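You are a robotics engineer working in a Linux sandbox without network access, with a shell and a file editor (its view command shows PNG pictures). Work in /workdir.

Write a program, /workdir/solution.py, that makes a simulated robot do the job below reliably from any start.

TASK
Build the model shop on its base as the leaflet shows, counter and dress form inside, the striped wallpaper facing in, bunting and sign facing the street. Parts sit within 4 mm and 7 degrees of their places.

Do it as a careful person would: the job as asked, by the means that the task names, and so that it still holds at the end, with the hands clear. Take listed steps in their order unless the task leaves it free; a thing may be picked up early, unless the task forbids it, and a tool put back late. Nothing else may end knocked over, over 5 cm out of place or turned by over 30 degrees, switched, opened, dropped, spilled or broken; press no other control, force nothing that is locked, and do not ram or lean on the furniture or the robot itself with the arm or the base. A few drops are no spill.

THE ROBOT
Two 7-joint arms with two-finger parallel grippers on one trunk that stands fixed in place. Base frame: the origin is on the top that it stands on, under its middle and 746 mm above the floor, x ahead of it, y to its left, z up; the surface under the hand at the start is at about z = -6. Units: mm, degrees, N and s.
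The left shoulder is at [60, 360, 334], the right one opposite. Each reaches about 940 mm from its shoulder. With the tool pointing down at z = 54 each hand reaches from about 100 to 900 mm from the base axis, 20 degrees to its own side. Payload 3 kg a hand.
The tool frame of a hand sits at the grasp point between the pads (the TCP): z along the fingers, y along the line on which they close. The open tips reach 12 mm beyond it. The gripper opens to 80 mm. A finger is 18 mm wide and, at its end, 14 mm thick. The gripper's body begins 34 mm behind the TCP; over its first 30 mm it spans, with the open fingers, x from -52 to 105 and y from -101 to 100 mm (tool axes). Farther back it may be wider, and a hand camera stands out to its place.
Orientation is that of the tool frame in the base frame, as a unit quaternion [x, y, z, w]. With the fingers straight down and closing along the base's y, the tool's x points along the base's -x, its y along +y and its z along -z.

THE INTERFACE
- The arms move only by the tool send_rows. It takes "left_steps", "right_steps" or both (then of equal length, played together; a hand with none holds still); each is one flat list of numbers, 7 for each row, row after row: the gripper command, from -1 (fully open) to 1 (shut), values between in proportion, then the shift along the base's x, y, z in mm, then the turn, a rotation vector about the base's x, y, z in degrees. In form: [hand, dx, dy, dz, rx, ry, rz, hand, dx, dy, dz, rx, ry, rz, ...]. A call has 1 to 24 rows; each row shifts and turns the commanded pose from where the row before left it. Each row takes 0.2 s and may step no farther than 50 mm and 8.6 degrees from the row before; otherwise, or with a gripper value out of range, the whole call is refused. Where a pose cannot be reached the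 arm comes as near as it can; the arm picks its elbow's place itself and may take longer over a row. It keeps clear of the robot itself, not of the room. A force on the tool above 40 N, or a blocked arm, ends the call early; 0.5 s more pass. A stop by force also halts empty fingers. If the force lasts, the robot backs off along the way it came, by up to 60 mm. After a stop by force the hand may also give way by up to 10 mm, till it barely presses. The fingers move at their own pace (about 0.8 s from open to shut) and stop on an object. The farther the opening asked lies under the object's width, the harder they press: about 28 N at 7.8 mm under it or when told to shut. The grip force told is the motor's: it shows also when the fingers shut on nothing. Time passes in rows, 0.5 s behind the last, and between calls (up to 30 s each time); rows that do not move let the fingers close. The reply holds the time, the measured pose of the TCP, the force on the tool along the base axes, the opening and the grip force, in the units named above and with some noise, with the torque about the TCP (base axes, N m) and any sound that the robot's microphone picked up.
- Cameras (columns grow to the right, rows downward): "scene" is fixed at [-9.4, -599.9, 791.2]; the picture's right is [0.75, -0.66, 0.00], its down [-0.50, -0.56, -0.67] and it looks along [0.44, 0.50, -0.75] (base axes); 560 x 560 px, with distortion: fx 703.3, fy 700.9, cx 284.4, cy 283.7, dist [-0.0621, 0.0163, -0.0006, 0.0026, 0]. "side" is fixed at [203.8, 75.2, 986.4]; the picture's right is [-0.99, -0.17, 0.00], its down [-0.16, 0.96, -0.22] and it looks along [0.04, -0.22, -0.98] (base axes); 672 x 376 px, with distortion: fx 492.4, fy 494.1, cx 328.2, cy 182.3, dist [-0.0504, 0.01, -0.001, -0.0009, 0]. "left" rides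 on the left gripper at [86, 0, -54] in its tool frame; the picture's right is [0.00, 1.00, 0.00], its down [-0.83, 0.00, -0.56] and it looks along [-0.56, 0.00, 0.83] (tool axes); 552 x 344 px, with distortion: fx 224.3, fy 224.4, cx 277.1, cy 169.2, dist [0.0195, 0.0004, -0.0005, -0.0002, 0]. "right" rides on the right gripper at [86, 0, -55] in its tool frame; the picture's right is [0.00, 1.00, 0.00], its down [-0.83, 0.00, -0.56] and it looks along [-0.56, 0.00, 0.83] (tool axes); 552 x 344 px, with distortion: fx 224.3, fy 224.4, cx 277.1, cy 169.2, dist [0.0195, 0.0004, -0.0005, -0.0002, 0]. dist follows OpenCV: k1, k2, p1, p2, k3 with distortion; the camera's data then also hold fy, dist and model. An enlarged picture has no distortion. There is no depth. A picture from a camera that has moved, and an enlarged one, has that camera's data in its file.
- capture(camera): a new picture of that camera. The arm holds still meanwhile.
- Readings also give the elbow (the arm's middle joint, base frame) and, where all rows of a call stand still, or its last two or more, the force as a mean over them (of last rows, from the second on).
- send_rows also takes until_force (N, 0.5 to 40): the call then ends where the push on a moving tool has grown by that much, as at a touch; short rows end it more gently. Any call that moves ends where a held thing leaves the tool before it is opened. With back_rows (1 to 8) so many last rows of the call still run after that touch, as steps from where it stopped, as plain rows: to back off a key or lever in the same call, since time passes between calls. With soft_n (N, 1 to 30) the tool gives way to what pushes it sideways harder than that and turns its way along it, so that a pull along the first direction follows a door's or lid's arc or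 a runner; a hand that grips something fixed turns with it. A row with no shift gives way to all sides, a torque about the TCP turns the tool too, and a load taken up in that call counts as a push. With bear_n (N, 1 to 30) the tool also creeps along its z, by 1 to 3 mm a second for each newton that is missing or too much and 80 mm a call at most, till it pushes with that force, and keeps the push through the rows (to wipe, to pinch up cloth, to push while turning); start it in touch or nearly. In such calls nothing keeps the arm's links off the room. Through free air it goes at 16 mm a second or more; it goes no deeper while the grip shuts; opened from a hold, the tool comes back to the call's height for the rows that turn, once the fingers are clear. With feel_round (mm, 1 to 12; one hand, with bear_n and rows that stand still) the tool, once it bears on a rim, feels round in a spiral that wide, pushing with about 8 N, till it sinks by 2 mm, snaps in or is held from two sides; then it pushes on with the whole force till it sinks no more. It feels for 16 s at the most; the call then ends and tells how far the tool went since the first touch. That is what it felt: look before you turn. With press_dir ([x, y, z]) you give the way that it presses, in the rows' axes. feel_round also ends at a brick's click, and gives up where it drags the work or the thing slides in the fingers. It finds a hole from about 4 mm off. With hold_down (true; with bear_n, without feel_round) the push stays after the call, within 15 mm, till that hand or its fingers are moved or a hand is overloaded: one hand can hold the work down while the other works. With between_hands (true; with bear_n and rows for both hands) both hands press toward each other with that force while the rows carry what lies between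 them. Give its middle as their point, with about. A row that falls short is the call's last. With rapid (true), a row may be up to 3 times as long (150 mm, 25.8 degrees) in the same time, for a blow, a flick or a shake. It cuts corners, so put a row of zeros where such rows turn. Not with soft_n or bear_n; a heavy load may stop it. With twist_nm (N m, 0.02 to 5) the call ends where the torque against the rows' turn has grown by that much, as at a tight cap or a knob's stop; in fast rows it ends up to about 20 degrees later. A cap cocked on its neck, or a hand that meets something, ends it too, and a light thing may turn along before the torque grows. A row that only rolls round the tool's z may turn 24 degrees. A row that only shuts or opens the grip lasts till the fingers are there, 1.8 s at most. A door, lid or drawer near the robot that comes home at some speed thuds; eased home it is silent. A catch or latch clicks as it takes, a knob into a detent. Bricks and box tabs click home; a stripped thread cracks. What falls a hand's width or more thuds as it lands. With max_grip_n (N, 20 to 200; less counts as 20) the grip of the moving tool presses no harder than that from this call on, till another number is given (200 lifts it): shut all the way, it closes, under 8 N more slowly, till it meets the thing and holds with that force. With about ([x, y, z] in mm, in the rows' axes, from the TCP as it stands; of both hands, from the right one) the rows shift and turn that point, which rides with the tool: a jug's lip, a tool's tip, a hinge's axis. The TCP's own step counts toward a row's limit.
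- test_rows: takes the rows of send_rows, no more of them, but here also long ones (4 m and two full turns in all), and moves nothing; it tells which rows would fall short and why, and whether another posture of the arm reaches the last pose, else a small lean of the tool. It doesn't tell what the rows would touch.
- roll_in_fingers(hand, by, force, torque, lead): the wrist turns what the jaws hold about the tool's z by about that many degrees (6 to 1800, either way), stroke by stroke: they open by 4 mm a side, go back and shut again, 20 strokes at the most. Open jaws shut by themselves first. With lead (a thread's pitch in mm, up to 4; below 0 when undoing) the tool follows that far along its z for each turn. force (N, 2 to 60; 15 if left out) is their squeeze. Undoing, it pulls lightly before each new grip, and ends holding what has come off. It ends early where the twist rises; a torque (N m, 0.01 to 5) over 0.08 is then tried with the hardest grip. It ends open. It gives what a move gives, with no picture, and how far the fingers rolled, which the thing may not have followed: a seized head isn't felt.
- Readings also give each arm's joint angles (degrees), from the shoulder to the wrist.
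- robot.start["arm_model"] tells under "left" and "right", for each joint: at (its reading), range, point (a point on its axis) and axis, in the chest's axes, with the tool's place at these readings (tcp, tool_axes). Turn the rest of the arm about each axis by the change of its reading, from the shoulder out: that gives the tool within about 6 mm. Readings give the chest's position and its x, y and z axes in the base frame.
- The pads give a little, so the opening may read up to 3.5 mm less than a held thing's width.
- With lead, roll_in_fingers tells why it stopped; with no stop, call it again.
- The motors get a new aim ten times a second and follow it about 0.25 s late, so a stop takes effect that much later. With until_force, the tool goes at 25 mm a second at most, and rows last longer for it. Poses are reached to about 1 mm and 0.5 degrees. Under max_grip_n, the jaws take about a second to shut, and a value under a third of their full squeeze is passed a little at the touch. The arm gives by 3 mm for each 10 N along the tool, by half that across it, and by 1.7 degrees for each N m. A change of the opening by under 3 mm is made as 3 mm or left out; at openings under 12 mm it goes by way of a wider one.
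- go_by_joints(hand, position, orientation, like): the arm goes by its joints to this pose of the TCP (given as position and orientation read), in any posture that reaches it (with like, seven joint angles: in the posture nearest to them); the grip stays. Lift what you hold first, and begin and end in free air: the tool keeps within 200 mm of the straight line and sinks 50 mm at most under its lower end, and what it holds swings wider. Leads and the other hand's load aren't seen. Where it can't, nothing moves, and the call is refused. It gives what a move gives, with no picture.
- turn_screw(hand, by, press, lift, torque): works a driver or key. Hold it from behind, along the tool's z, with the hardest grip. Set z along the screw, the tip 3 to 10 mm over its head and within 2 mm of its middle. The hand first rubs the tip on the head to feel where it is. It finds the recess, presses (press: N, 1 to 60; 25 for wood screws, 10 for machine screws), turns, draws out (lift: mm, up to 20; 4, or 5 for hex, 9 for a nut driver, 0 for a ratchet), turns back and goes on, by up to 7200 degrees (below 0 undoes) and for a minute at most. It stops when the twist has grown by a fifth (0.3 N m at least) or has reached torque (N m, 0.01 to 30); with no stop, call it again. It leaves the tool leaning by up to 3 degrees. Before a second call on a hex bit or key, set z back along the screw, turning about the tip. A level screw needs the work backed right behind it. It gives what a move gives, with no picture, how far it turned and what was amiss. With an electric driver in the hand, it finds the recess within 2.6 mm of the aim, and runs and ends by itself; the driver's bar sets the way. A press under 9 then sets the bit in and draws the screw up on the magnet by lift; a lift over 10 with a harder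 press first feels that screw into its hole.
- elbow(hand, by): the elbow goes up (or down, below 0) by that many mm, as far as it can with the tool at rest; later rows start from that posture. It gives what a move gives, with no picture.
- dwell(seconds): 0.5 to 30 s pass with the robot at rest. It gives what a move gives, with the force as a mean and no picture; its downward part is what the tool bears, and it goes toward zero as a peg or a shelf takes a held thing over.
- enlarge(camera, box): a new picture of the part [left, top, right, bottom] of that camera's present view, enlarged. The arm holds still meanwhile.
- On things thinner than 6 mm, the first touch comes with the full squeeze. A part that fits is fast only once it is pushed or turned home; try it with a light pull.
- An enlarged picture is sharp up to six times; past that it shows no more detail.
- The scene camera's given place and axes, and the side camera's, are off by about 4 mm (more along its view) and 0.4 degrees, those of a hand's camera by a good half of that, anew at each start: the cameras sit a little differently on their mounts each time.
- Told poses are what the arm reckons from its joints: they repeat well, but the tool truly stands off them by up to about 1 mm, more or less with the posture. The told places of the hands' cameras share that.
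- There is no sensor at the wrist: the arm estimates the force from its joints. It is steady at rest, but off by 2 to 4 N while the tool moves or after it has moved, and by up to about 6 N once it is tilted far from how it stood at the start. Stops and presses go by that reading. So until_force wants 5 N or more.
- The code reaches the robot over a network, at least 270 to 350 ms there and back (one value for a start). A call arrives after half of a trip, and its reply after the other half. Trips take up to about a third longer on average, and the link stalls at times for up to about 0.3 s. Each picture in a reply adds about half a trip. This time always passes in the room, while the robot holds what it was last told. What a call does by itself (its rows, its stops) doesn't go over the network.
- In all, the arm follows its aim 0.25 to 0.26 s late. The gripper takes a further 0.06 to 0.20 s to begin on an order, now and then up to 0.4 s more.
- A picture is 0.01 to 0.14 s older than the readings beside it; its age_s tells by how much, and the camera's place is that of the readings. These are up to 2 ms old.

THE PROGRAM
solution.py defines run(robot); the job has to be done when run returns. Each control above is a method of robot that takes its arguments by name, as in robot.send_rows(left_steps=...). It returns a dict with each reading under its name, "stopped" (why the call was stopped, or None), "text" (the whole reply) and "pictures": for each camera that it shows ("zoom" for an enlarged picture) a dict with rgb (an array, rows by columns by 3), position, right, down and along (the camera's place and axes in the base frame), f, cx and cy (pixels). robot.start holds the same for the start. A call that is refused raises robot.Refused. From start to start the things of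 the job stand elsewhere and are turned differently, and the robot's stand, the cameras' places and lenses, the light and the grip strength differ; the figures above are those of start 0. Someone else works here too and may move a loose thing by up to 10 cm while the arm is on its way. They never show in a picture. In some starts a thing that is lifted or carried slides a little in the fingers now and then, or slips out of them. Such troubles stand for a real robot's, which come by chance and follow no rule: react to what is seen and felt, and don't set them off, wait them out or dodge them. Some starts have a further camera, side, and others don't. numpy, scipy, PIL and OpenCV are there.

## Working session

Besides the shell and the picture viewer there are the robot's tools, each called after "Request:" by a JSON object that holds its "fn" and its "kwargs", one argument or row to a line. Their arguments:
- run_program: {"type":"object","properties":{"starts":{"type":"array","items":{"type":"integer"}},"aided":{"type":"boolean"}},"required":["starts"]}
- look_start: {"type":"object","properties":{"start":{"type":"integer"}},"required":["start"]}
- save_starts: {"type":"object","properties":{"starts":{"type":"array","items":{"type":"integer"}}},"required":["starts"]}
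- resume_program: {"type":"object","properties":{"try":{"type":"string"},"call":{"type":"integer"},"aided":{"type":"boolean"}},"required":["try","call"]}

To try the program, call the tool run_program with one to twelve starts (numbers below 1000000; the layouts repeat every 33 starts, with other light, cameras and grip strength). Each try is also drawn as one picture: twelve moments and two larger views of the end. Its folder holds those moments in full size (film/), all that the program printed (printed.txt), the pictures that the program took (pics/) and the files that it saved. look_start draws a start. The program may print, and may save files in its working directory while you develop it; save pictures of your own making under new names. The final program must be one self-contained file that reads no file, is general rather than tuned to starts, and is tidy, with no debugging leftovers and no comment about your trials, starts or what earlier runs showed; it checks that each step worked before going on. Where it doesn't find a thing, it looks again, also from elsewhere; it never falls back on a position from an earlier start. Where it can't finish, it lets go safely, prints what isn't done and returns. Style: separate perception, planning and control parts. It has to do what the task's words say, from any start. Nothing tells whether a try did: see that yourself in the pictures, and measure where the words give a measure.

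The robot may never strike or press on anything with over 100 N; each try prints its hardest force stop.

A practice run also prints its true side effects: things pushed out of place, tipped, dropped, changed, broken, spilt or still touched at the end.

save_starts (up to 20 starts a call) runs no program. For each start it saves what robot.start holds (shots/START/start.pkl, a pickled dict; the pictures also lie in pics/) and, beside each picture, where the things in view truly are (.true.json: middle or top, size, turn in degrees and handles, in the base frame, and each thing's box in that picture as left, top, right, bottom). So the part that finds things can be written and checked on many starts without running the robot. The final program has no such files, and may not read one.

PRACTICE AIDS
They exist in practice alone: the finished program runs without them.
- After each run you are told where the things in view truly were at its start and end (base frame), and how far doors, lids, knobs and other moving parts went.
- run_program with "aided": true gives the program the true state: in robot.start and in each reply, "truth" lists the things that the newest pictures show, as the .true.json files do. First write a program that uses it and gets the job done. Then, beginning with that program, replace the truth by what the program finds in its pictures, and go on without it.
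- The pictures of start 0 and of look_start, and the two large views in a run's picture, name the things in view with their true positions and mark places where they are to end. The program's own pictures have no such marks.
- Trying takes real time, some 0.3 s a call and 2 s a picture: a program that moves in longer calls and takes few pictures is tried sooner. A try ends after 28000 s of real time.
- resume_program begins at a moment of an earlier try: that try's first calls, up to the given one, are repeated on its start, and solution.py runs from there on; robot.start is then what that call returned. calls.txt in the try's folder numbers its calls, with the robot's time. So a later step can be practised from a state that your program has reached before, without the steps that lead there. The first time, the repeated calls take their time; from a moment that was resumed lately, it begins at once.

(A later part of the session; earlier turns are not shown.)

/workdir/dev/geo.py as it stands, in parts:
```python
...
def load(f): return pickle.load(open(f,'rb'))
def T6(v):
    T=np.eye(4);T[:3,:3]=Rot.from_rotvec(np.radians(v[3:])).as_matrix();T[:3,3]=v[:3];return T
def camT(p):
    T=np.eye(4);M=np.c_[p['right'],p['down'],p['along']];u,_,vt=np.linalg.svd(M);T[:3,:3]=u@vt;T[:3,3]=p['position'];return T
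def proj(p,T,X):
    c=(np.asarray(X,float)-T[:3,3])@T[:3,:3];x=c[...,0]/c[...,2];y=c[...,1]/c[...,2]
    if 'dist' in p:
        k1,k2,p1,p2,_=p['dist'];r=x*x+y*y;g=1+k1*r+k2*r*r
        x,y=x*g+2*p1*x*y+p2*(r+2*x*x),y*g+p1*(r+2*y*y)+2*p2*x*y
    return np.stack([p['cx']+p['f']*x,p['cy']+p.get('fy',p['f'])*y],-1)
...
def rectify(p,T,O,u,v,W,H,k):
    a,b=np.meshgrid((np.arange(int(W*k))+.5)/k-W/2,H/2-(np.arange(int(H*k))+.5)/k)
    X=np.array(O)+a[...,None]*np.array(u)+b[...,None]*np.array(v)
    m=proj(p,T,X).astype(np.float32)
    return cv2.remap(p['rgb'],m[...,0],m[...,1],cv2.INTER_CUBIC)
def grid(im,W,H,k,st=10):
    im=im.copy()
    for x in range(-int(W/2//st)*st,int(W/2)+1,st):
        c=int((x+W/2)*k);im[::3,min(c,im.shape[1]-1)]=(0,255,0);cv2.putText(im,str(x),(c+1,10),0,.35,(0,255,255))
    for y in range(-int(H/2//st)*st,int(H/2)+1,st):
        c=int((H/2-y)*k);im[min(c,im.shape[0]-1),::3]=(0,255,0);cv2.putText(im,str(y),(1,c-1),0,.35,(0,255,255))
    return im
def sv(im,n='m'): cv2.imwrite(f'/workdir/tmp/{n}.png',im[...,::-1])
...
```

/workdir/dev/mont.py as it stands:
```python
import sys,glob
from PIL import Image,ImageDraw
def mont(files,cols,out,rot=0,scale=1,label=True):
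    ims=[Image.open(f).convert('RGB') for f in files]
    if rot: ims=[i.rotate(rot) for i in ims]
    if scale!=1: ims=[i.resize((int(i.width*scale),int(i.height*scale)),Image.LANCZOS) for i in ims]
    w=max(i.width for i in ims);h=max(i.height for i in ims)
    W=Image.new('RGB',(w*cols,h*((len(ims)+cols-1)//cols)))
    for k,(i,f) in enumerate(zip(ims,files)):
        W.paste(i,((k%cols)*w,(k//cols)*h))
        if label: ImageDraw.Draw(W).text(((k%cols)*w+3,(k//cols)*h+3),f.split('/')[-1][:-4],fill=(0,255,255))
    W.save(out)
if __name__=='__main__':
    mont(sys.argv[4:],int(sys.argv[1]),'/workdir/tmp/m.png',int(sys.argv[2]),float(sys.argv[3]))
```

```bash
cd /workdir; d=runs/007_start4; grep -n -A24 "^STOP" $d/printed.txt | grep -v -E "joint|elbow|chest|torque|width|gripper_f|orient" | cut -c1-260 | head -70; grep -E "^(shut|lift|back|short \[)| at [0-9]+\.[0-9] " $d/printed.txt | cut -c1-120
```

```text
1:STOP time: 5.6
2-left_position: [374.1, -84.8, 223.2]
4-left_contact_force: [-5.4, -0.4, -2.5]
10-right_position: [388.0, -174.2, 258.6]
12-right_contact_force: [1.7, 0.4, 0.0]
21-stops so far: 1, the hardest at 57 N
22-stopped in row 6 (right hand): the force on the tool passed its limit at 57 N (the readings are from after the stop) (hand on the other arm); the commanded pose is now the measured one
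23:STOP time: 7.0
24-left_position: [381.0, -89.5, 206.5]
26-left_contact_force: [0.2, 0.7, -0.6]
32-right_position: [386.9, -176.7, 249.1]
34-right_contact_force: [0.3, 0.9, -0.9]
43-stops so far: 2, the hardest at 57 N
44-stopped in row 3 (left hand): the force on the tool passed its limit at 46 N (the readings are from after the stop) (hand on the other arm); the commanded pose is now the measured one
45:STOP time: 9.1
46-left_position: [378.0, -94.8, 182.5]
48-left_contact_force: [1.0, 1.0, -0.7]
54-right_position: [383.8, -177.8, 237.3]
56-right_contact_force: [-0.2, 1.5, -0.7]
65-stops so far: 3, the hardest at 57 N
66-stopped in row 7 (left hand): the force on the tool passed its limit at 45 N (the readings are from after the stop) (hand on the other arm); the commanded pose is now the measured one
67-shop counter at 9.1 [378.0, -94.8, 182.5] F [1.0, 1.0, -0.7] T [-0.12, 0.14, 0.08] w 45.1 0.0 stopped in row 7 (left hand): the force on the tool passed its limit at 45 N (the readings are from after the stop) (hand on the other arm); the commanded pose is 
68-shut 10.7 [378.3, -94.4, 183.9] F [1.3, 1.6, -0.3] T [-0.28, 0.11, -0.05] w 0.0 23.2 None ['stops so far: 3, the hardest at 57 N']
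69:STOP time: 14.8
70-left_position: [373.9, -99.0, 161.1]
72-left_contact_force: [0.6, -0.2, 0.5]
78-right_position: [380.9, -178.9, 226.5]
80-right_contact_force: [1.5, 0.6, -0.3]
89-stops so far: 4, the hardest at 57 N
90-stopped in row 17 (left hand): the force on the tool passed its limit at 42 N (the readings are from after the stop) (hand on the other arm); the commanded pose is now the measured one
91-lift 14.8 [373.9, -99.0, 161.1] F [0.6, -0.2, 0.5] T [-0.01, 0.01, 0.17] w 0.0 0.1 stopped in row 17 (left hand): the force on the tool passed its limit at 42 N (the readings are from after the stop) (hand on the other arm); the commanded pose is now the me
92:STOP time: 32.3
93-left_position: [339.3, -101.1, 38.5]
95-left_contact_force: [0.2, -0.9, 3.1]
101-right_position: [380.2, -179.3, 225.3]
103-right_contact_force: [1.0, 0.8, 0.2]
112-stops so far: 5, the hardest at 133 N
113-stopped in row 4 (left hand): the force on the tool passed its limit at 133 N (the readings are from after the stop); the commanded pose is now the measured one
114:STOP time: 33.8
115-left_position: [339.4, -101.3, 38.4]
117-left_contact_force: [0.5, -0.4, 0.2]
123-right_position: [380.2, -179.2, 225.3]
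125-right_contact_force: [1.1, 0.8, 0.2]
134-stops so far: 5, the hardest at 133 N
135-stopped in row 3 (left hand): the force on the tool changed by as much as was asked; the commanded pose now lies on the row's line, as far along as the tool got
136-back 33.8 [339.4, -101.3, 38.4] F [0.5, -0.4, 0.2] T [-0.07, 0.01, -0.05] w 0.0 0.1 stopped in row 3 (left hand): the force on the tool changed by as much as was asked; the commanded pose now lies on the row's line, as far along as the tool got ['stops so 
137-short [-20.6       -12.4731374 -46.121218 ] time: 38.8
138-left_position: [339.1, -100.8, 199.9]
shop counter at 9.1 [378.0, -94.8, 182.5] F [1.0, 1.0, -0.7] T [-0.12, 0.14, 0.08] w 45.1 0.0 stopped in row 7 (left han
shut 10.7 [378.3, -94.4, 183.9] F [1.3, 1.6, -0.3] T [-0.28, 0.11, -0.05] w 0.0 23.2 None ['stops so far: 3, the hardest
lift 14.8 [373.9, -99.0, 161.1] F [0.6, -0.2, 0.5] T [-0.01, 0.01, 0.17] w 0.0 0.1 stopped in row 17 (left hand): the fo
back 33.8 [339.4, -101.3, 38.4] F [0.5, -0.4, 0.2] T [-0.07, 0.01, -0.05] w 0.0 0.1 stopped in row 3 (left hand): the fo
short [-20.6       -12.4731374 -46.121218 ] time: 38.8
short [6.7 5.3 8.7] time: 41.1
short [  9.    5.8 165.3] time: 42.1
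short [  9.1   5.8 190.3] time: 43.1
dress form at 43.1 [445.1, -340.2, 210.3] F [-16.0, 24.1, -19.0] T [-2.72, -2.37, -0.98] w 44.6 0.1 None ['left hand out
shut 44.8 [444.3, -340.0, 209.9] F [-15.0, 23.6, -16.7] T [-2.6, -2.27, -0.93] w 0.0 23.3 None ['stops so far: 5, the ha
short [  8.1   6.2 174.1] time: 48.1
lift 48.1 [444.1, -339.8, 209.1] F [-13.6, 23.8, -15.5] T [-2.69, -2.13, -0.81] w 0.0 23.5 None ['left hand out of reach
short [8.1 6.2 9.1] time: 49.1
short [-10.4   0.7 -10.2] time: 53.4
short [ 6.9  4.1 11.8] time: 68.7
short [  8.8   4.4 178.8] time: 69.8
short [  8.9   4.4 193.8] time: 93.5
back 93.5 [444.9, -341.6, 213.8] F [-12.6, 25.5, -15.9] T [-2.96, -1.68, -0.75] w 0.0 23.6 None ['stops so far: 5, the h
short [ 7.9  4.7 12.6] time: 96.0
short [ -9.9   0.7 -12.8] time: 98.3
short [16.8  8.3  3.6] time: 104.5
short [ 17.3   8.5 171.8] time: 105.5
short [ 17.3   8.5 196.7] time: 107.6
dress form stand at 107.6 [126.3, -182.5, 203.7] F [1.3, 0.9, 0.1] T [-0.18, 0.03, 0.02] w 30.2 0.1 None ['left hand out
shut 108.8 [126.3, -182.5, 203.7] F [1.4, 0.8, 0.1] T [-0.16, 0.04, 0.03] w 0.0 21.8 None ['stops so far: 5, the hardest
short [ 17.3   8.5 181.7] time: 111.9
lift 111.9 [126.3, -182.5, 203.7] F [1.4, 1.0, 0.2] T [-0.18, 0.03, 0.03] w 0.0 22.4 None ['left hand out of reach, appr
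short [17.3  8.5  3.7] time: 112.9
short [17.7  7.3  3.7] time: 132.9
short [ 18.    7.5 178.6] time: 133.9
short [ 18.    7.4 193.8] time: 157.7
back 157.7 [127.0, -183.6, 200.8] F [1.3, -0.3, 1.0] T [0.01, 0.03, -0.06] w 0.0 21.9 None ['stops so far: 5, the hardes
short [18.   7.4  0.7] time: 160.1
chimney at 171.0 [294.2, -184.1, 18.7] F [0.0, -0.2, 1.2] T [-0.12, -0.03, -0.04] w 45.1 0.0 None ['stops so far: 5, the
shut 172.5 [294.1, -184.1, 18.9] F [-0.2, -0.1, 1.3] T [-0.12, -0.04, -0.02] w 17.3 29.9 None ['stops so far: 5, the har
lift 174.3 [293.3, -184.2, 34.0] F [-0.4, 0.5, -3.1] T [-0.09, -0.09, -0.2] w 17.3 30.0 None ['stops so far: 5, the hard
back 198.5 [293.5, -184.2, 18.9] F [0.4, 0.6, 1.4] T [-0.17, -0.03, 0.07] w 17.3 30.1 None ['stops so far: 5, the hardes
short [-0.1  0.5 76.3] time: 212.9
short [  0.    0.5 100.3] time: 214.8
rose pot at 214.8 [254.0, -320.5, 113.3] F [0.5, 0.0, 0.6] T [-0.05, -0.12, -0.05] w 45.4 0.0 None ["left hand out of re
shut 216.2 [254.1, -320.5, 113.4] F [0.4, -0.1, 0.7] T [-0.06, -0.12, -0.03] w 0.0 22.1 None ['stops so far: 5, the hard
short [ 0.2  0.4 84.2] time: 223.7
lift 223.7 [254.2, -320.6, 112.2] F [1.3, 0.1, 1.0] T [-0.03, -0.08, -0.04] w 0.0 21.5 None ['stops so far: 5, the harde
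short [-0.4 -0.3 88.3] time: 246.3
short [ -0.5  -0.3 101.9] time: 259.2
back 259.2 [253.5, -321.3, 114.9] F [0.7, 0.9, 1.0] T [-0.28, -0.06, -0.05] w 0.0 22.0 None ['stops so far: 5, the harde
shop roof at 273.2 [463.1, -163.3, 6.2] F [0.6, 1.1, 0.8] T [-0.19, -0.06, 0.02] w 79.9 0.1 None ['stops so far: 5, the 
shut 275.2 [463.0, -163.3, 6.3] F [0.8, 0.9, 1.3] T [-0.19, 0.02, 0.03] w 62.4 30.1 None ['stops so far: 5, the hardest 
lift 277.0 [462.8, -164.4, 21.6] F [0.9, 1.0, -1.4] T [-0.38, 0.11, -0.27] w 62.4 30.2 None ['stops so far: 5, the harde
back 301.4 [463.1, -164.3, 6.3] F [1.0, -0.6, 0.3] T [-0.14, 0.05, 0.0] w 62.4 30.3 None ['stops so far: 5, the hardest 
street lamp at 313.6 [295.8, 14.9, 65.1] F [0.1, -0.2, 0.7] T [-0.07, -0.04, -0.09] w 34.6 0.0 None ['stops so far: 5, t
shut 315.0 [295.9, 15.0, 65.2] F [0.2, -0.3, 0.7] T [-0.08, -0.04, -0.1] w 12.0 29.9 None ['stops so far: 5, the hardest
lift 316.8 [295.4, 14.5, 80.2] F [-0.4, -0.9, -2.2] T [-0.04, -0.16, -0.13] w 12.0 29.4 None ['stops so far: 5, the hard
back 337.8 [295.9, 15.5, 65.0] F [0.7, -0.2, 0.6] T [-0.16, -0.03, -0.03] w 12.0 30.0 None ['stops so far: 5, the hardes
short shop wall at 345.0 [348.3, 110.4, 70.3] F [2.1, 0.9, 1.8] T [-0.27, 0.12, -0.06] w 21.8 0.1 None ['stops so far: 5
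shut 346.4 [348.7, 110.7, 70.6] F [1.4, 1.4, 1.8] T [-0.32, 0.04, -0.07] w 4.3 30.0 None ['stops so far: 5, the hardest 
lift 348.2 [348.9, 110.6, 85.8] F [1.2, 0.4, -1.3] T [-0.07, 0.0, -0.23] w 4.3 29.6 None ['stops so far: 5, the hardest 
back 370.1 [348.7, 110.4, 70.9] F [0.6, 0.6, 2.5] T [-0.14, -0.01, 0.01] w 4.3 29.7 None ['stops so far: 5, the hardest 
long shop wall at 378.4 [491.9, 54.9, 70.7] F [1.4, 0.5, 0.7] T [-0.17, -0.07, 0.0] w 22.3 0.0 None ['stops so far: 5, t
shut 379.9 [492.4, 55.2, 70.9] F [1.3, 1.5, 0.5] T [-0.33, -0.08, 0.0] w 4.3 29.7 None ['stops so far: 5, the hardest at
lift 381.7 [492.4, 55.1, 85.6] F [1.6, 1.3, -1.9] T [-0.29, 0.0, -0.21] w 4.3 29.9 None ['stops so far: 5, the hardest a
back 402.7 [491.5, 54.7, 71.2] F [3.0, -0.3, 2.7] T [0.1, 0.05, 0.1] w 4.3 30.6 None ['stops so far: 5, the hardest at 1
window panel at 409.7 [442.7, 56.7, 74.7] F [0.9, 0.7, 0.2] T [-0.12, 0.06, -0.03] w 22.3 0.0 None ['stops so far: 5, th
shut 411.1 [442.9, 56.9, 74.8] F [1.0, 0.8, 0.1] T [-0.11, 0.03, -0.03] w 4.3 29.6 None ['stops so far: 5, the hardest a
lift 412.9 [442.9, 57.0, 89.5] F [1.4, 0.2, -2.0] T [-0.2, 0.11, -0.17] w 4.3 30.0 None ['stops so far: 5, the hardest a
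short [-2.1 -0.9  0.2] time: 418.8
back 434.2 [444.4, 56.9, 75.0] F [-0.2, 0.9, 0.8] T [-0.27, -0.01, 0.01] w 4.3 30.4 None ['stops so far: 5, the hardest 
gate panel at 441.7 [396.8, 102.3, 70.8] F [1.2, 0.7, 0.2] T [-0.09, 0.12, 0.09] w 22.3 0.0 None ['stops so far: 5, the 
shut 443.0 [396.9, 102.5, 70.8] F [1.4, 0.6, 0.3] T [-0.08, 0.09, 0.08] w 4.3 30.0 None ['stops so far: 5, the hardest a
lift 444.8 [397.7, 103.0, 86.2] F [0.5, 0.8, -1.0] T [-0.16, 0.01, -0.08] w 4.3 30.1 None ['stops so far: 5, the hardest
back 466.2 [397.2, 102.7, 71.1] F [0.9, 0.8, 0.9] T [-0.24, -0.06, 0.0] w 4.3 29.8 None ['stops so far: 5, the hardest a
```

```bash
cd /workdir; d=runs/007_start4; python3 dev/mont.py 5 180 0.8 $(for n in shop_counter dress_form dress_form_stand chimney rose_pot street_lamp; do echo $d/${n}_own.png $d/${n}_ownz.png $d/${n}_face.png $d/${n}_edge.png $d/${n}_under.png; done)
```

```text
(no output)
```

View /workdir/tmp/m.png

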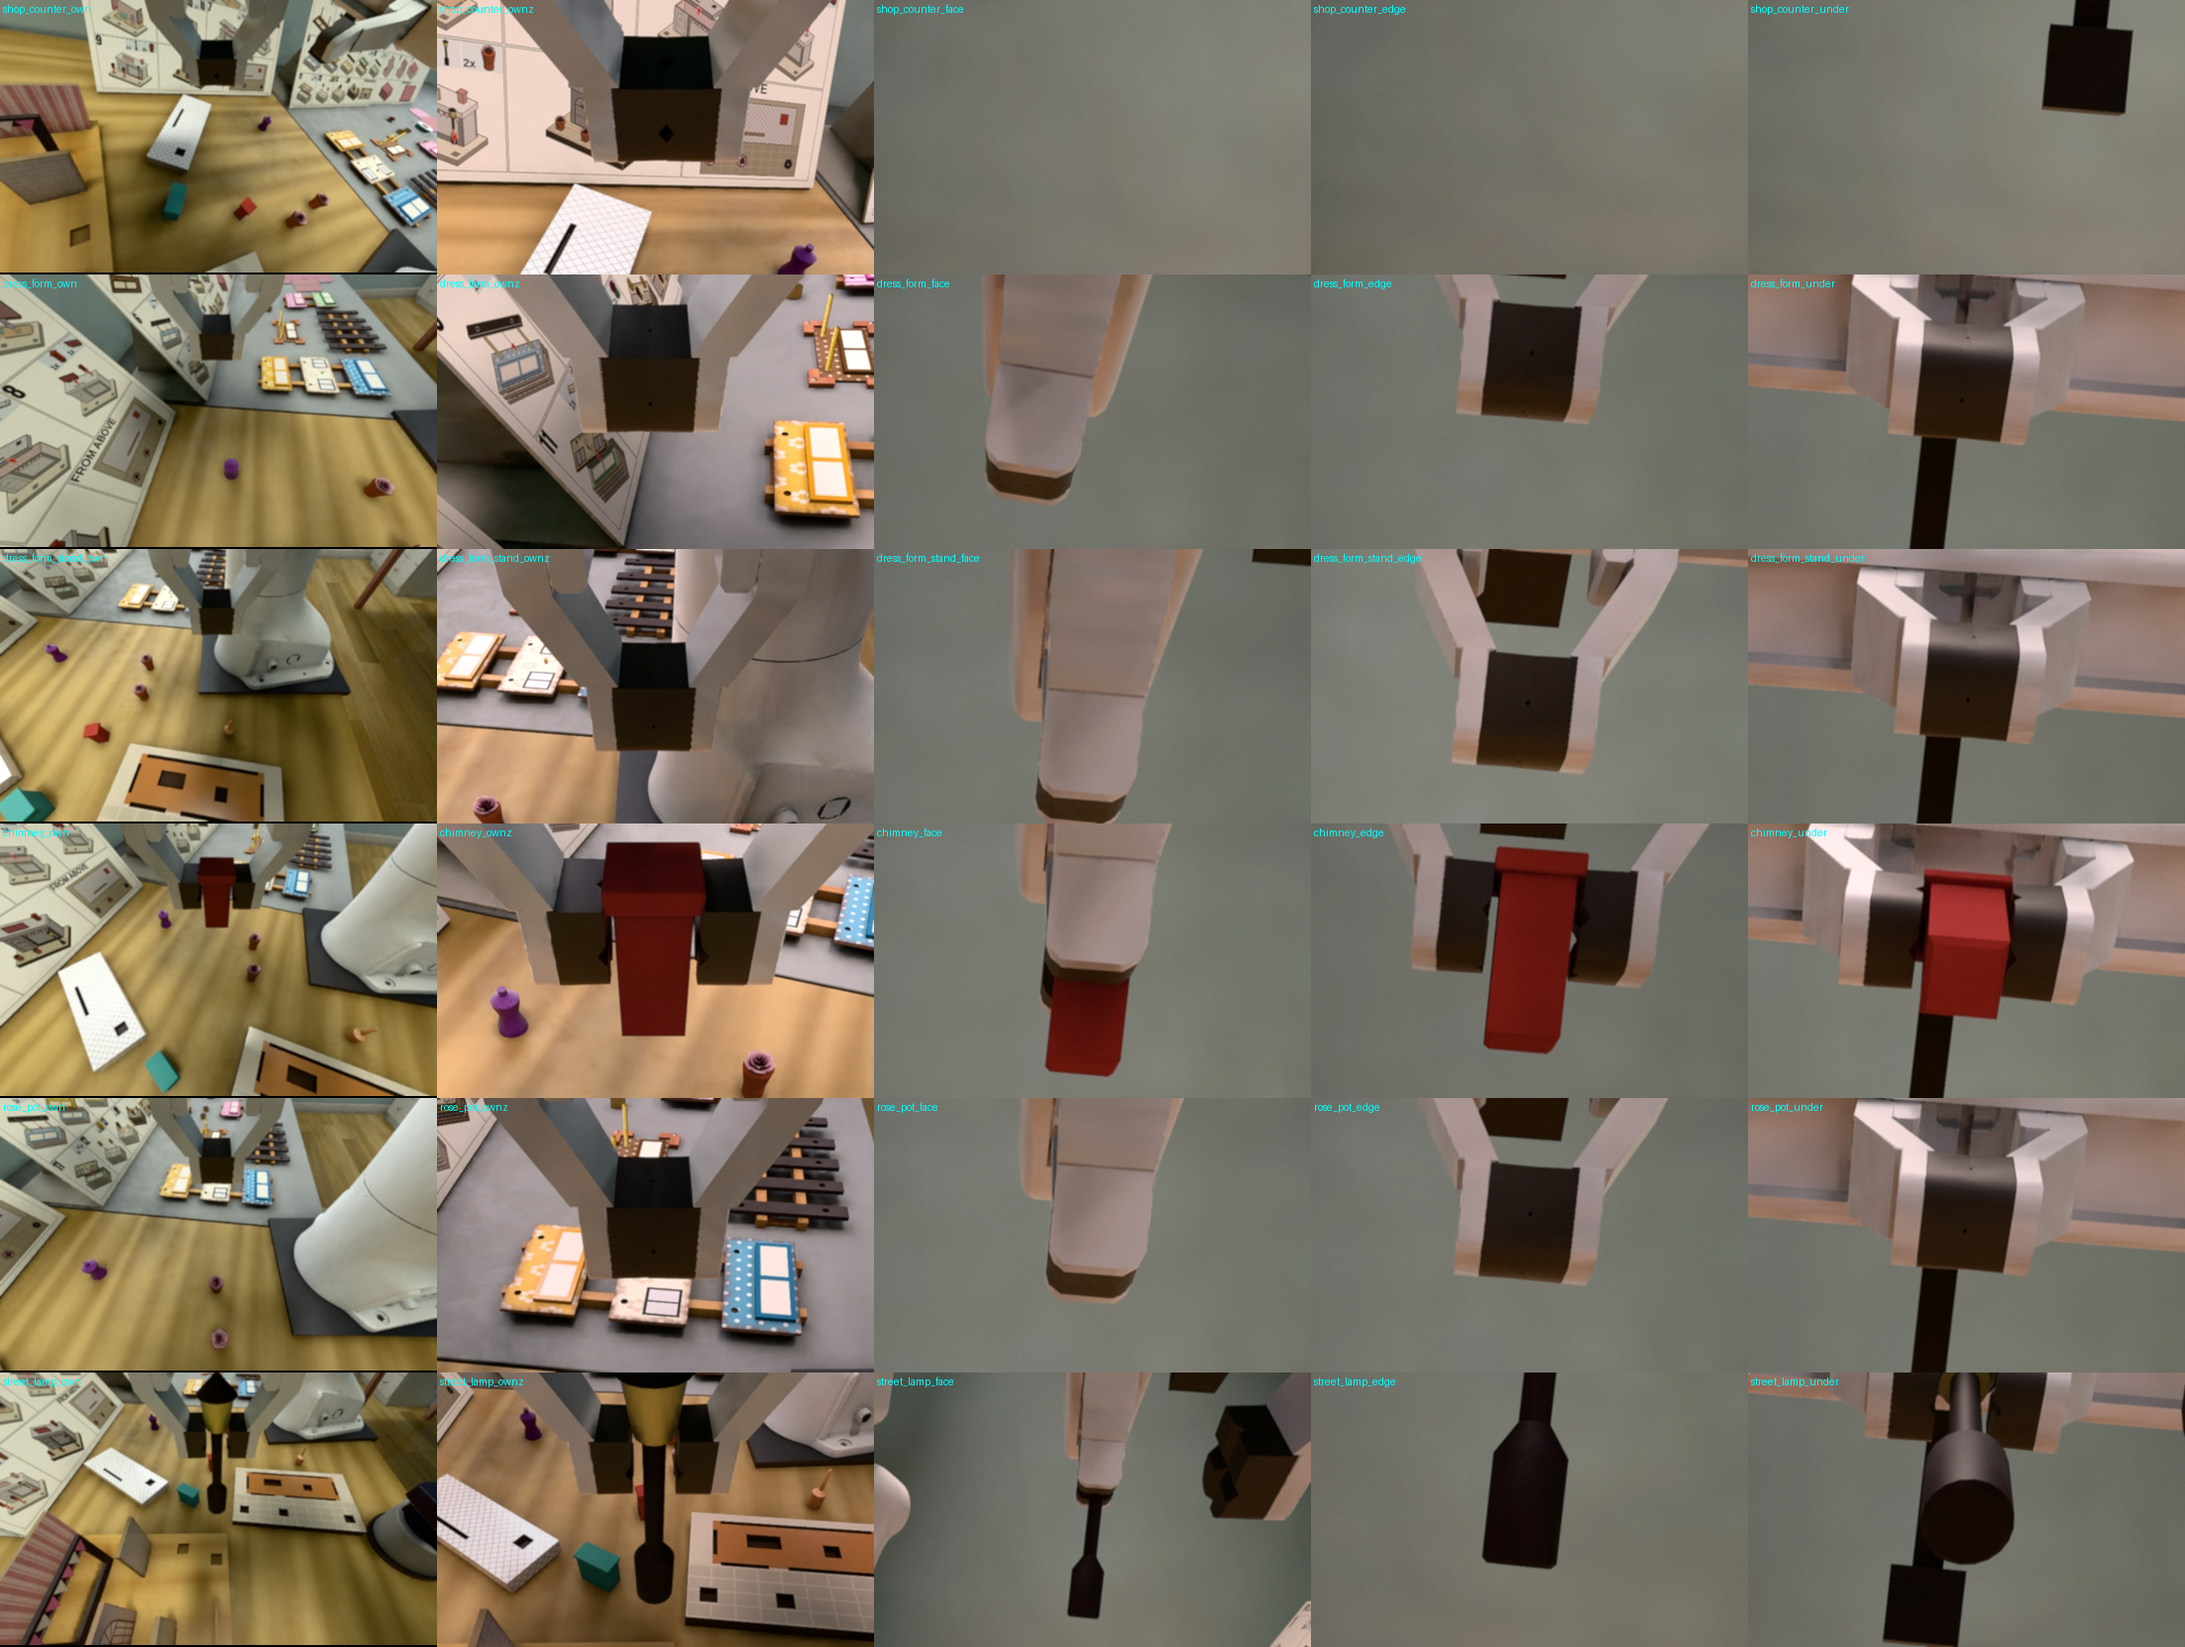

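```bash
cd /workdir; d=runs/007_start4; grep -o "hand out of reach.*" $d/printed.txt | cut -c1-190 | sort | uniq -c | sort -rn | head -12; python3 dev/mont.py 5 180 0.8 $(for n in shop_roof short_shop_wall long_shop_wall window_panel; do echo $d/${n}_own.png  $d/${n}_face.png $d/${n}_tab.png $d/${n}_edge.png $d/${n}_under.png; done)
```

```text
      2 hand out of reach, approached as far as the arm can: row 1 (row 1: the arm would meet the other arm; short by 8.0 mm and 0.0 degrees)', 'stops so far: 5, the hardest at 133 N']
      2 hand out of reach, approached as far as the arm can: row 1 (row 1: the arm would meet the other arm; short by 8.0 mm and 0.0 degrees)
      2 hand out of reach, approached as far as the arm can: row 1 (row 1: the arm would meet the other arm; short by 3.0 mm and 0.0 degrees)', 'stops so far: 5, the hardest at 133 N']
      2 hand out of reach, approached as far as the arm can: row 1 (row 1: the arm would meet the other arm; short by 3.0 mm and 0.0 degrees)
      1 hand out of reach, approached as far as the arm can: row 8 (row 8: the arm would meet the other arm; short by 20.0 mm and 0.0 degrees)
      1 hand out of reach, approached as far as the arm can: row 7 (row 7: the arm would meet the other arm; short by 7.0 mm and 1.0 degrees)
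      1 hand out of reach, approached as far as the arm can: row 7 (row 7: the arm would meet the other arm; short by 7.0 mm and 0.0 degrees)
      1 hand out of reach, approached as far as the arm can: row 7 (row 7: the arm would meet the other arm; short by 20.0 mm and 0.0 degrees)
      1 hand out of reach, approached as far as the arm can: row 3 (row 3: the arm would meet the robot's body; short by 43.0 mm and 0.0 degrees)
      1 hand out of reach, approached as far as the arm can: row 3 (row 3: the arm would meet the robot's body; short by 35.0 mm and 0.0 degrees)
      1 hand out of reach, approached as far as the arm can: row 1 (row 1: the arm would meet the robot's body; short by 8.0 mm and 0.0 degrees)", 'stops so far: 5, the hardest at 133 N']
      1 hand out of reach, approached as far as the arm can: row 1 (row 1: the arm would meet the robot's body; short by 8.0 mm and 0.0 degrees)
```

View /workdir/tmp/m.png

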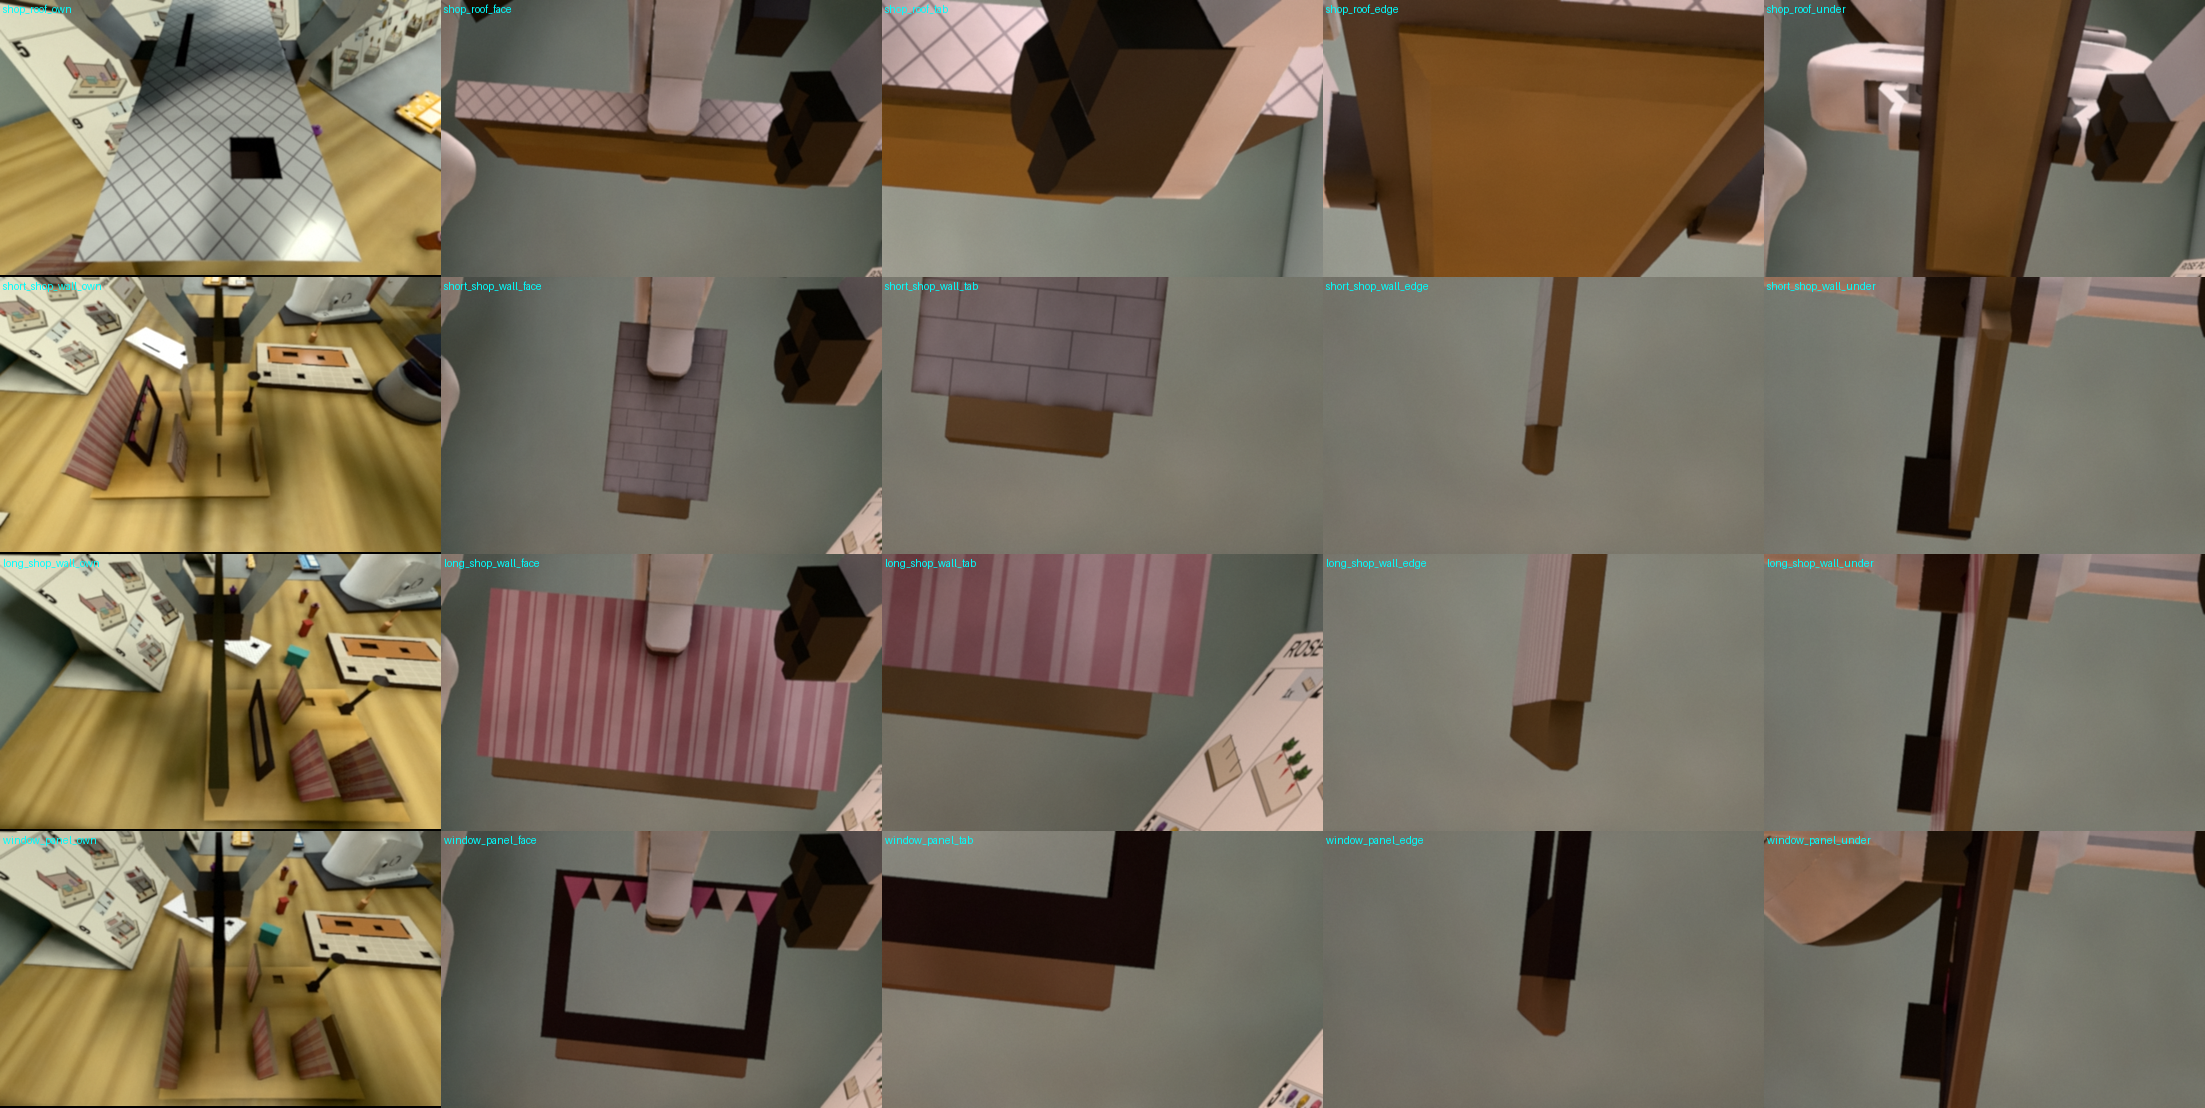

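```bash
cd /workdir; python3 - <<'E'
import sys; sys.path.insert(0,'/workdir/dev')
from geo import *
s=1.083;d='/workdir/runs/007_start4/'
DR=T6(np.array([1.22,1.61,1.45,-0.24,-0.28,-0.11]))
def R(n,O,W,H,k,st,u=[1,0,0]):
    p=load(d+n+'.pkl');im=rectify(p,camT(p)@DR,O,np.array(u)*s,[0,0,s],W,H,k)
    im=(255*(im/255.)**.7).astype(np.uint8)
    return grid(im,W,H,k,st)
z=260
A=[R('short_shop_wall_tab',[400,-62,z-73],50,24,14,5),R('short_shop_wall_edge',[400,-60-16,z-73],25,24,14,2),R('chimney_edge',[400,-67,z-20],25,24,14,2),R('street_lamp_edge',[400,-60,z-57],25,24,14,2)]
B=[R('shop_roof_face',[400,-60-31,z-8],175,36,10,10)]
C=[R('shop_roof_edge',[400,-60-76,z-8],70,30,12.5,5),R('long_shop_wall_tab',[465,-62,z-70],70,30,12.5,5)]
D=[R('street_lamp_face',[400,-60,z-30],35,90,6,10),R('window_panel_face',[400,-62,z-35],120,90,6,10),R('gate_panel_face',[400,-62,z-30],80,90,6,10),R('chimney_face',[400,-68,z-10],56,90,6,10)]
rows=[np.hstack(x) for x in(A,B,C,D)];w=max(r.shape[1] for r in rows)
sv(np.vstack([np.pad(r,((0,4),(0,w-r.shape[1]),(0,0))) for r in rows]))
E
```

```text
(no output)
```

View /workdir/tmp/m.png

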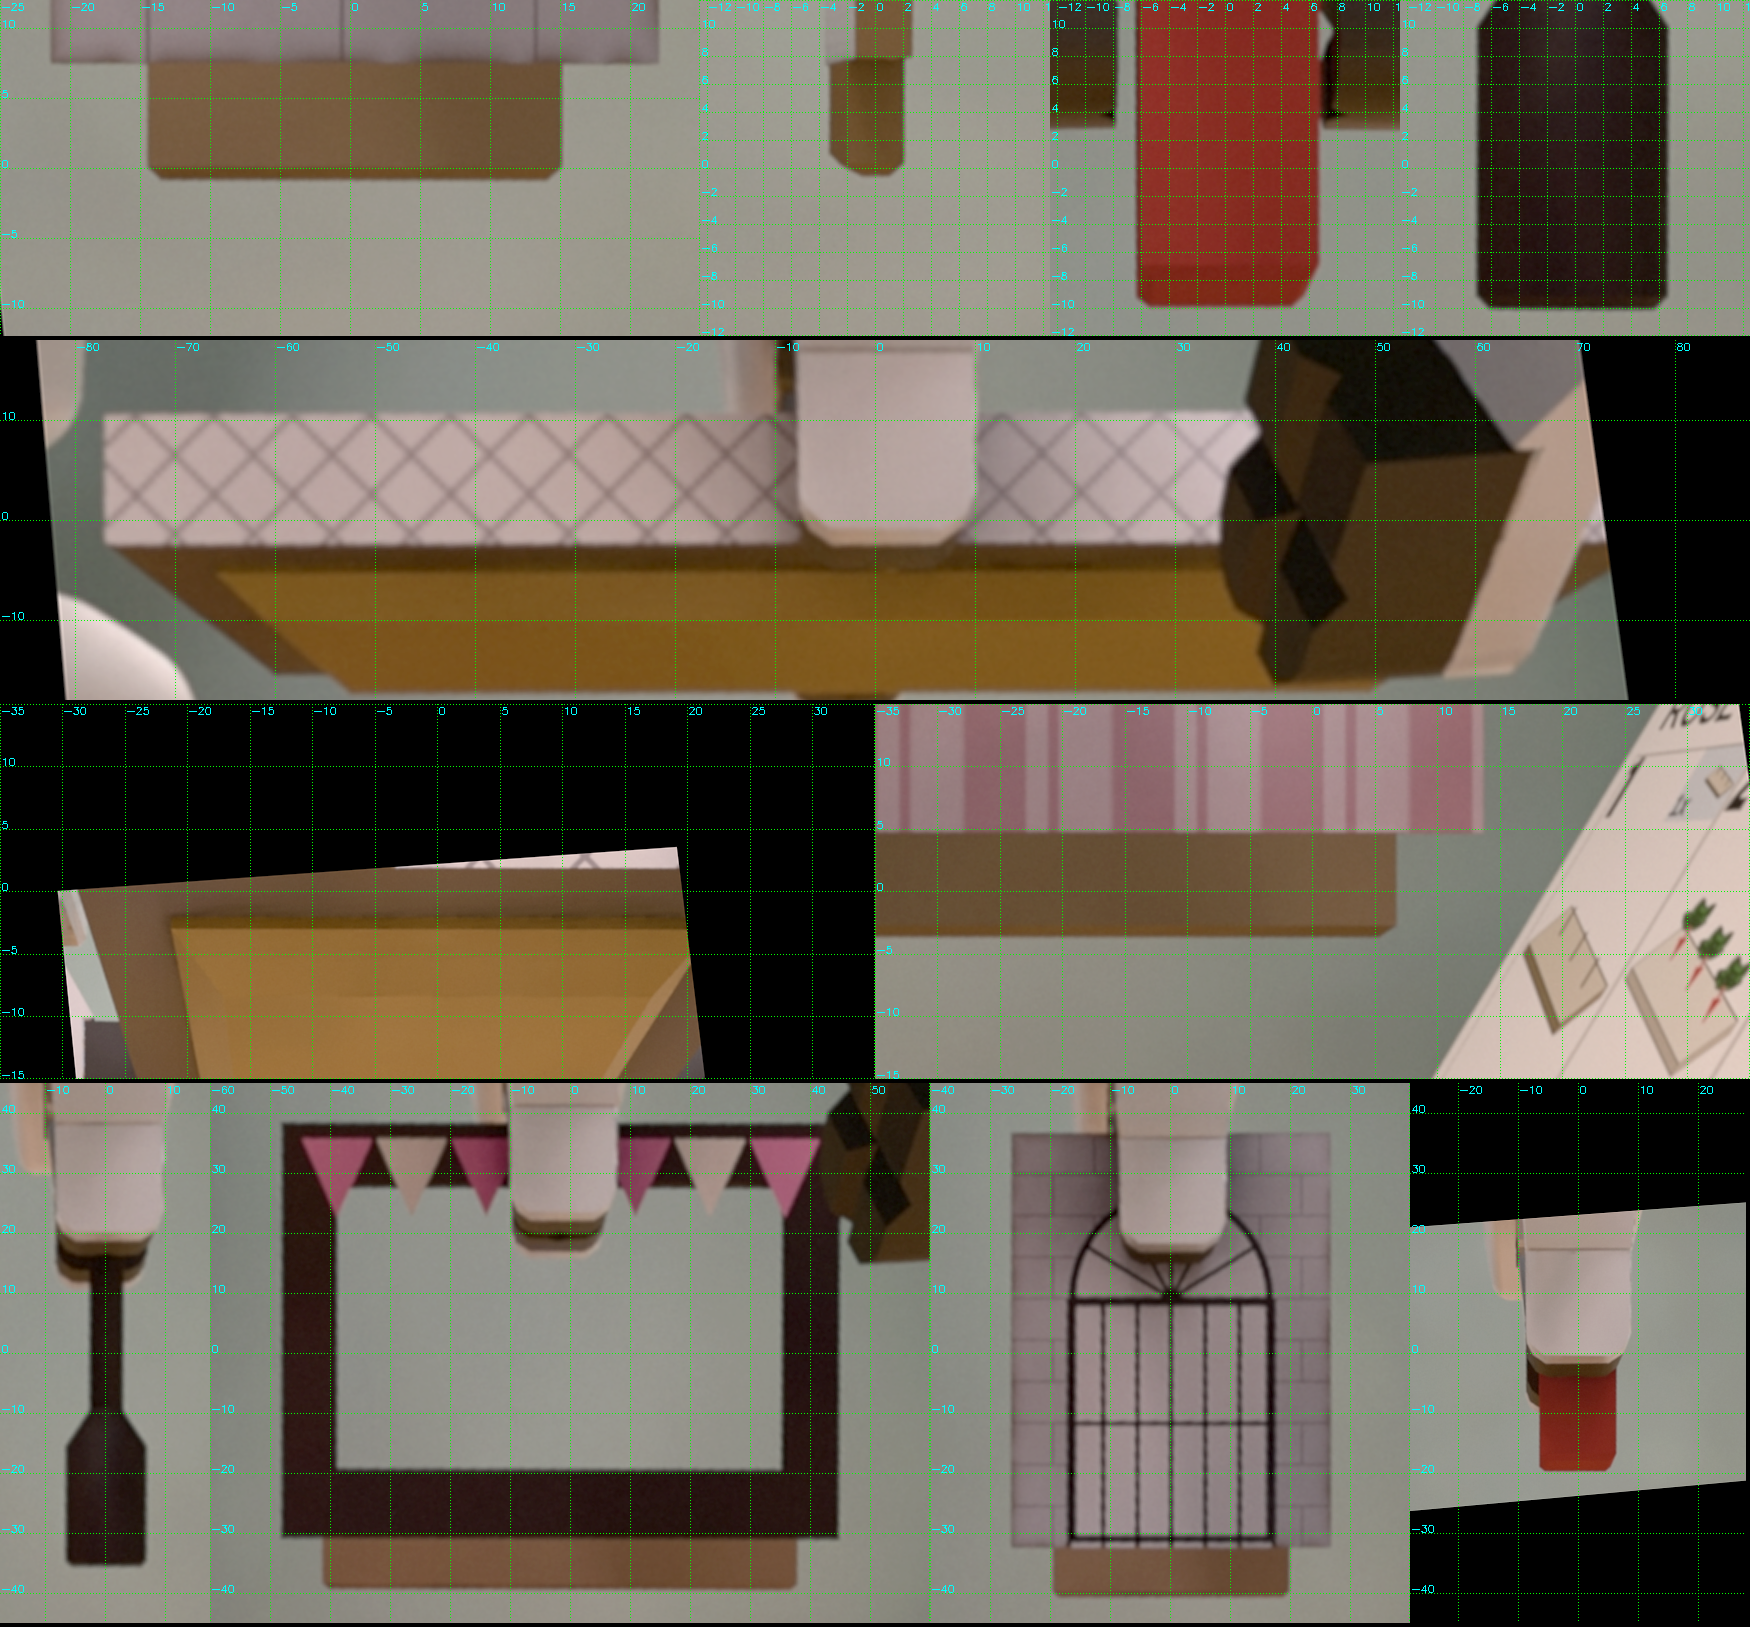

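```bash
cd /workdir; cat > dev/kin0.py <<'E'
import numpy as np
DH=[(0,333,0),(0,0,-90),(0,316,90),(82.5,0,90),(-82.5,384,-90),(0,0,90),(88,0,90)]
SIGN={'right':np.array([1,1,1,-1,1,-1,1.]),'left':np.array([-1,1,-1,-1,-1,-1,-1.])}
OFF={'right':np.array([0,0,0,0,0,180,0.]),'left':np.array([0,0,0,0,0,180,0.])}
def frames(h,q):
    q=np.radians(SIGN[h]*q+OFF[h]);T=np.eye(4);T[:3,3]=[60,360 if h=='left' else -360,1];F=[T]
    for (a,d,al),t in zip(DH,q):
        ca,sa,c,s=np.cos(np.radians(al)),np.sin(np.radians(al)),np.cos(t),np.sin(t)
        T=T@np.array([[c,-s,0,a],[s*ca,c*ca,-sa,-sa*d],[s*sa,c*sa,ca,ca*d],[0,0,0,1]]);F.append(T)
    F.append(T@np.array([[-1,0,0,0],[0,-1,0,0],[0,0,1,207],[0,0,0,1.]]))
    return F
SPH={0:[(0,0,50,75),(0,0,110,62),(-80,0,50,70)],
1:[(0,-75,0,55),(0,-30,0,58),(0,0,-120,60),(0,0,-170,58),(0,-25,-65,58)],
2:[(0,0,30,58),(0,0,75,55),(0,-120,0,60),(0,-170,0,58),(0,-65,25,58)],
3:[(0,0,-60,55),(0,0,-100,58),(82,60,0,52),(82,20,0,54),(40,30,-35,55)],
4:[(0,0,20,54),(0,0,60,52),(-82,95,0,58),(-82,60,0,55),(-40,35,30,55)],
5:[(0,35,0,50),(0,80,0,48),(0,0,-220,56),(0,45,-180,42),(0,75,-140,32),(0,85,-100,32),(0,90,-55,36)],
6:[(0,0,5,48),(45,10,0,48),(88,35,0,46),(88,-10,0,46)],
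8:[(0,0,-130,46),(0,-55,-122,30),(0,55,-122,30)]+[(0,y,z,26) for y in(-76,-38,0,38,76) for z in(-56,-80)]+[(86,0,-56,24),(55,0,-75,12),(-40,0,-67,26),(0,0,-10,15)]}
def spheres(h,q):
    F=frames(h,q);return [(k,F[k][:3,:3]@np.array(s[:3])+F[k][:3,3],s[3]) for k,l in SPH.items() for s in l]
E
python3 - <<'E'
import sys; sys.path.insert(0,'/workdir/dev')
from geo import *; from kin0 import *
np.set_printoptions(precision=2,suppress=True,linewidth=150)
for s in (0,1,5,9):
  d=load(f'/workdir/shots/{s}/start.pkl')
  for h in('left','right'):
    T=frames(h,np.array(d[h+'_joint angles']))[-1];print(s,h,T[:3,3]-d[h+'_position'],(Rot.from_matrix(T[:3,:3])*Rot.from_quat(d[h+'_orientation']).inv()).as_rotvec(degrees=True),d['chest position'])
T=frames('left',np.array([72.6, -23.8, -47.6, 149.8, 52.6, 35.1, -107.1]))[-1];print(T[:3,3]-[450.3, 100.4, 299.9],(Rot.from_matrix(T[:3,:3])*Rot.from_quat([0.64, 0.641, -0.299, 0.3]).inv()).as_rotvec(degrees=True))
T=frames('right',np.array([-42.4, -75.8, 86.4, 173.7, 84.7, 76.1, -48.3]))[-1];print(T[:3,3]-[313.4, -299.4, 126.2],(Rot.from_matrix(T[:3,:3])*Rot.from_quat([-0.108, 0.994, -0.002, 0.0]).inv()).as_rotvec(degrees=True))
out=[]
for s,c in[(4,'scene'),(3,'scene'),(6,'scene'),(19,'side'),(1,'side'),(7,'side')]:
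    d=load(f'/workdir/shots/{s}/start.pkl');p=d['pictures'][c];T=camT(p);k=1.25 if c=='scene' else 700/672
    im=cv2.resize(p['rgb'],None,fx=k,fy=k)
    for h in('left','right'):
        for _,X,r in spheres(h,np.array(d[h+'_joint angles'])):
            z=(X-T[:3,3])@T[:3,2]
            if z>200: 
                uv=proj(p,T,X)*k
                if abs(uv).max()<1500: cv2.circle(im,tuple(uv.astype(int)),int(r*p['f']*k/z),(255,0,0),1)
    for z in range(0,700,100):
        X=np.array([0,0,z]); 
        if (X-T[:3,3])@T[:3,2]>200: cv2.circle(im,tuple((proj(p,T,X)*k).astype(int)),3,(0,255,0),-1)
    out.append(im)
sv(np.vstack([np.hstack(out[:3]),np.hstack(out[3:])]))
E
```

```text
0 left [ 0.1  -0.06  0.21] [-0.07 -0.05  0.01] [-0.0, -0.1, 333.9]
0 right [ 0.09 -0.03  0.42] [ 0.01 -0.1  -0.07] [-0.0, -0.1, 333.9]
1 left [-0.47  0.16 -0.21] [0.03 0.04 0.01] [-0.1, -0.0, 334.0]
1 right [-0.36 -0.06  0.23] [-0.    0.04 -0.01] [-0.1, -0.0, 334.0]
5 left [ 0.36  0.32 -0.06] [ 0.07 -0.03  0.02] [-0.0, -0.0, 334.0]
5 right [-0.07 -0.16  0.49] [-0.05  0.03  0.01] [-0.0, -0.0, 334.0]
9 left [ 0.27 -0.38  0.7 ] [-0.06 -0.09 -0.01] [0.0, -0.1, 333.8]
9 right [-0.24  0.23 -0.1 ] [ 0.06 -0.02 -0.04] [0.0, -0.1, 333.8]
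[-0.27 -0.16 -0.61] [ 0.04 -0.04  0.  ]
[ 0.09  0.16 -0.23] [ 0.01 -0.04  0.  ]
```

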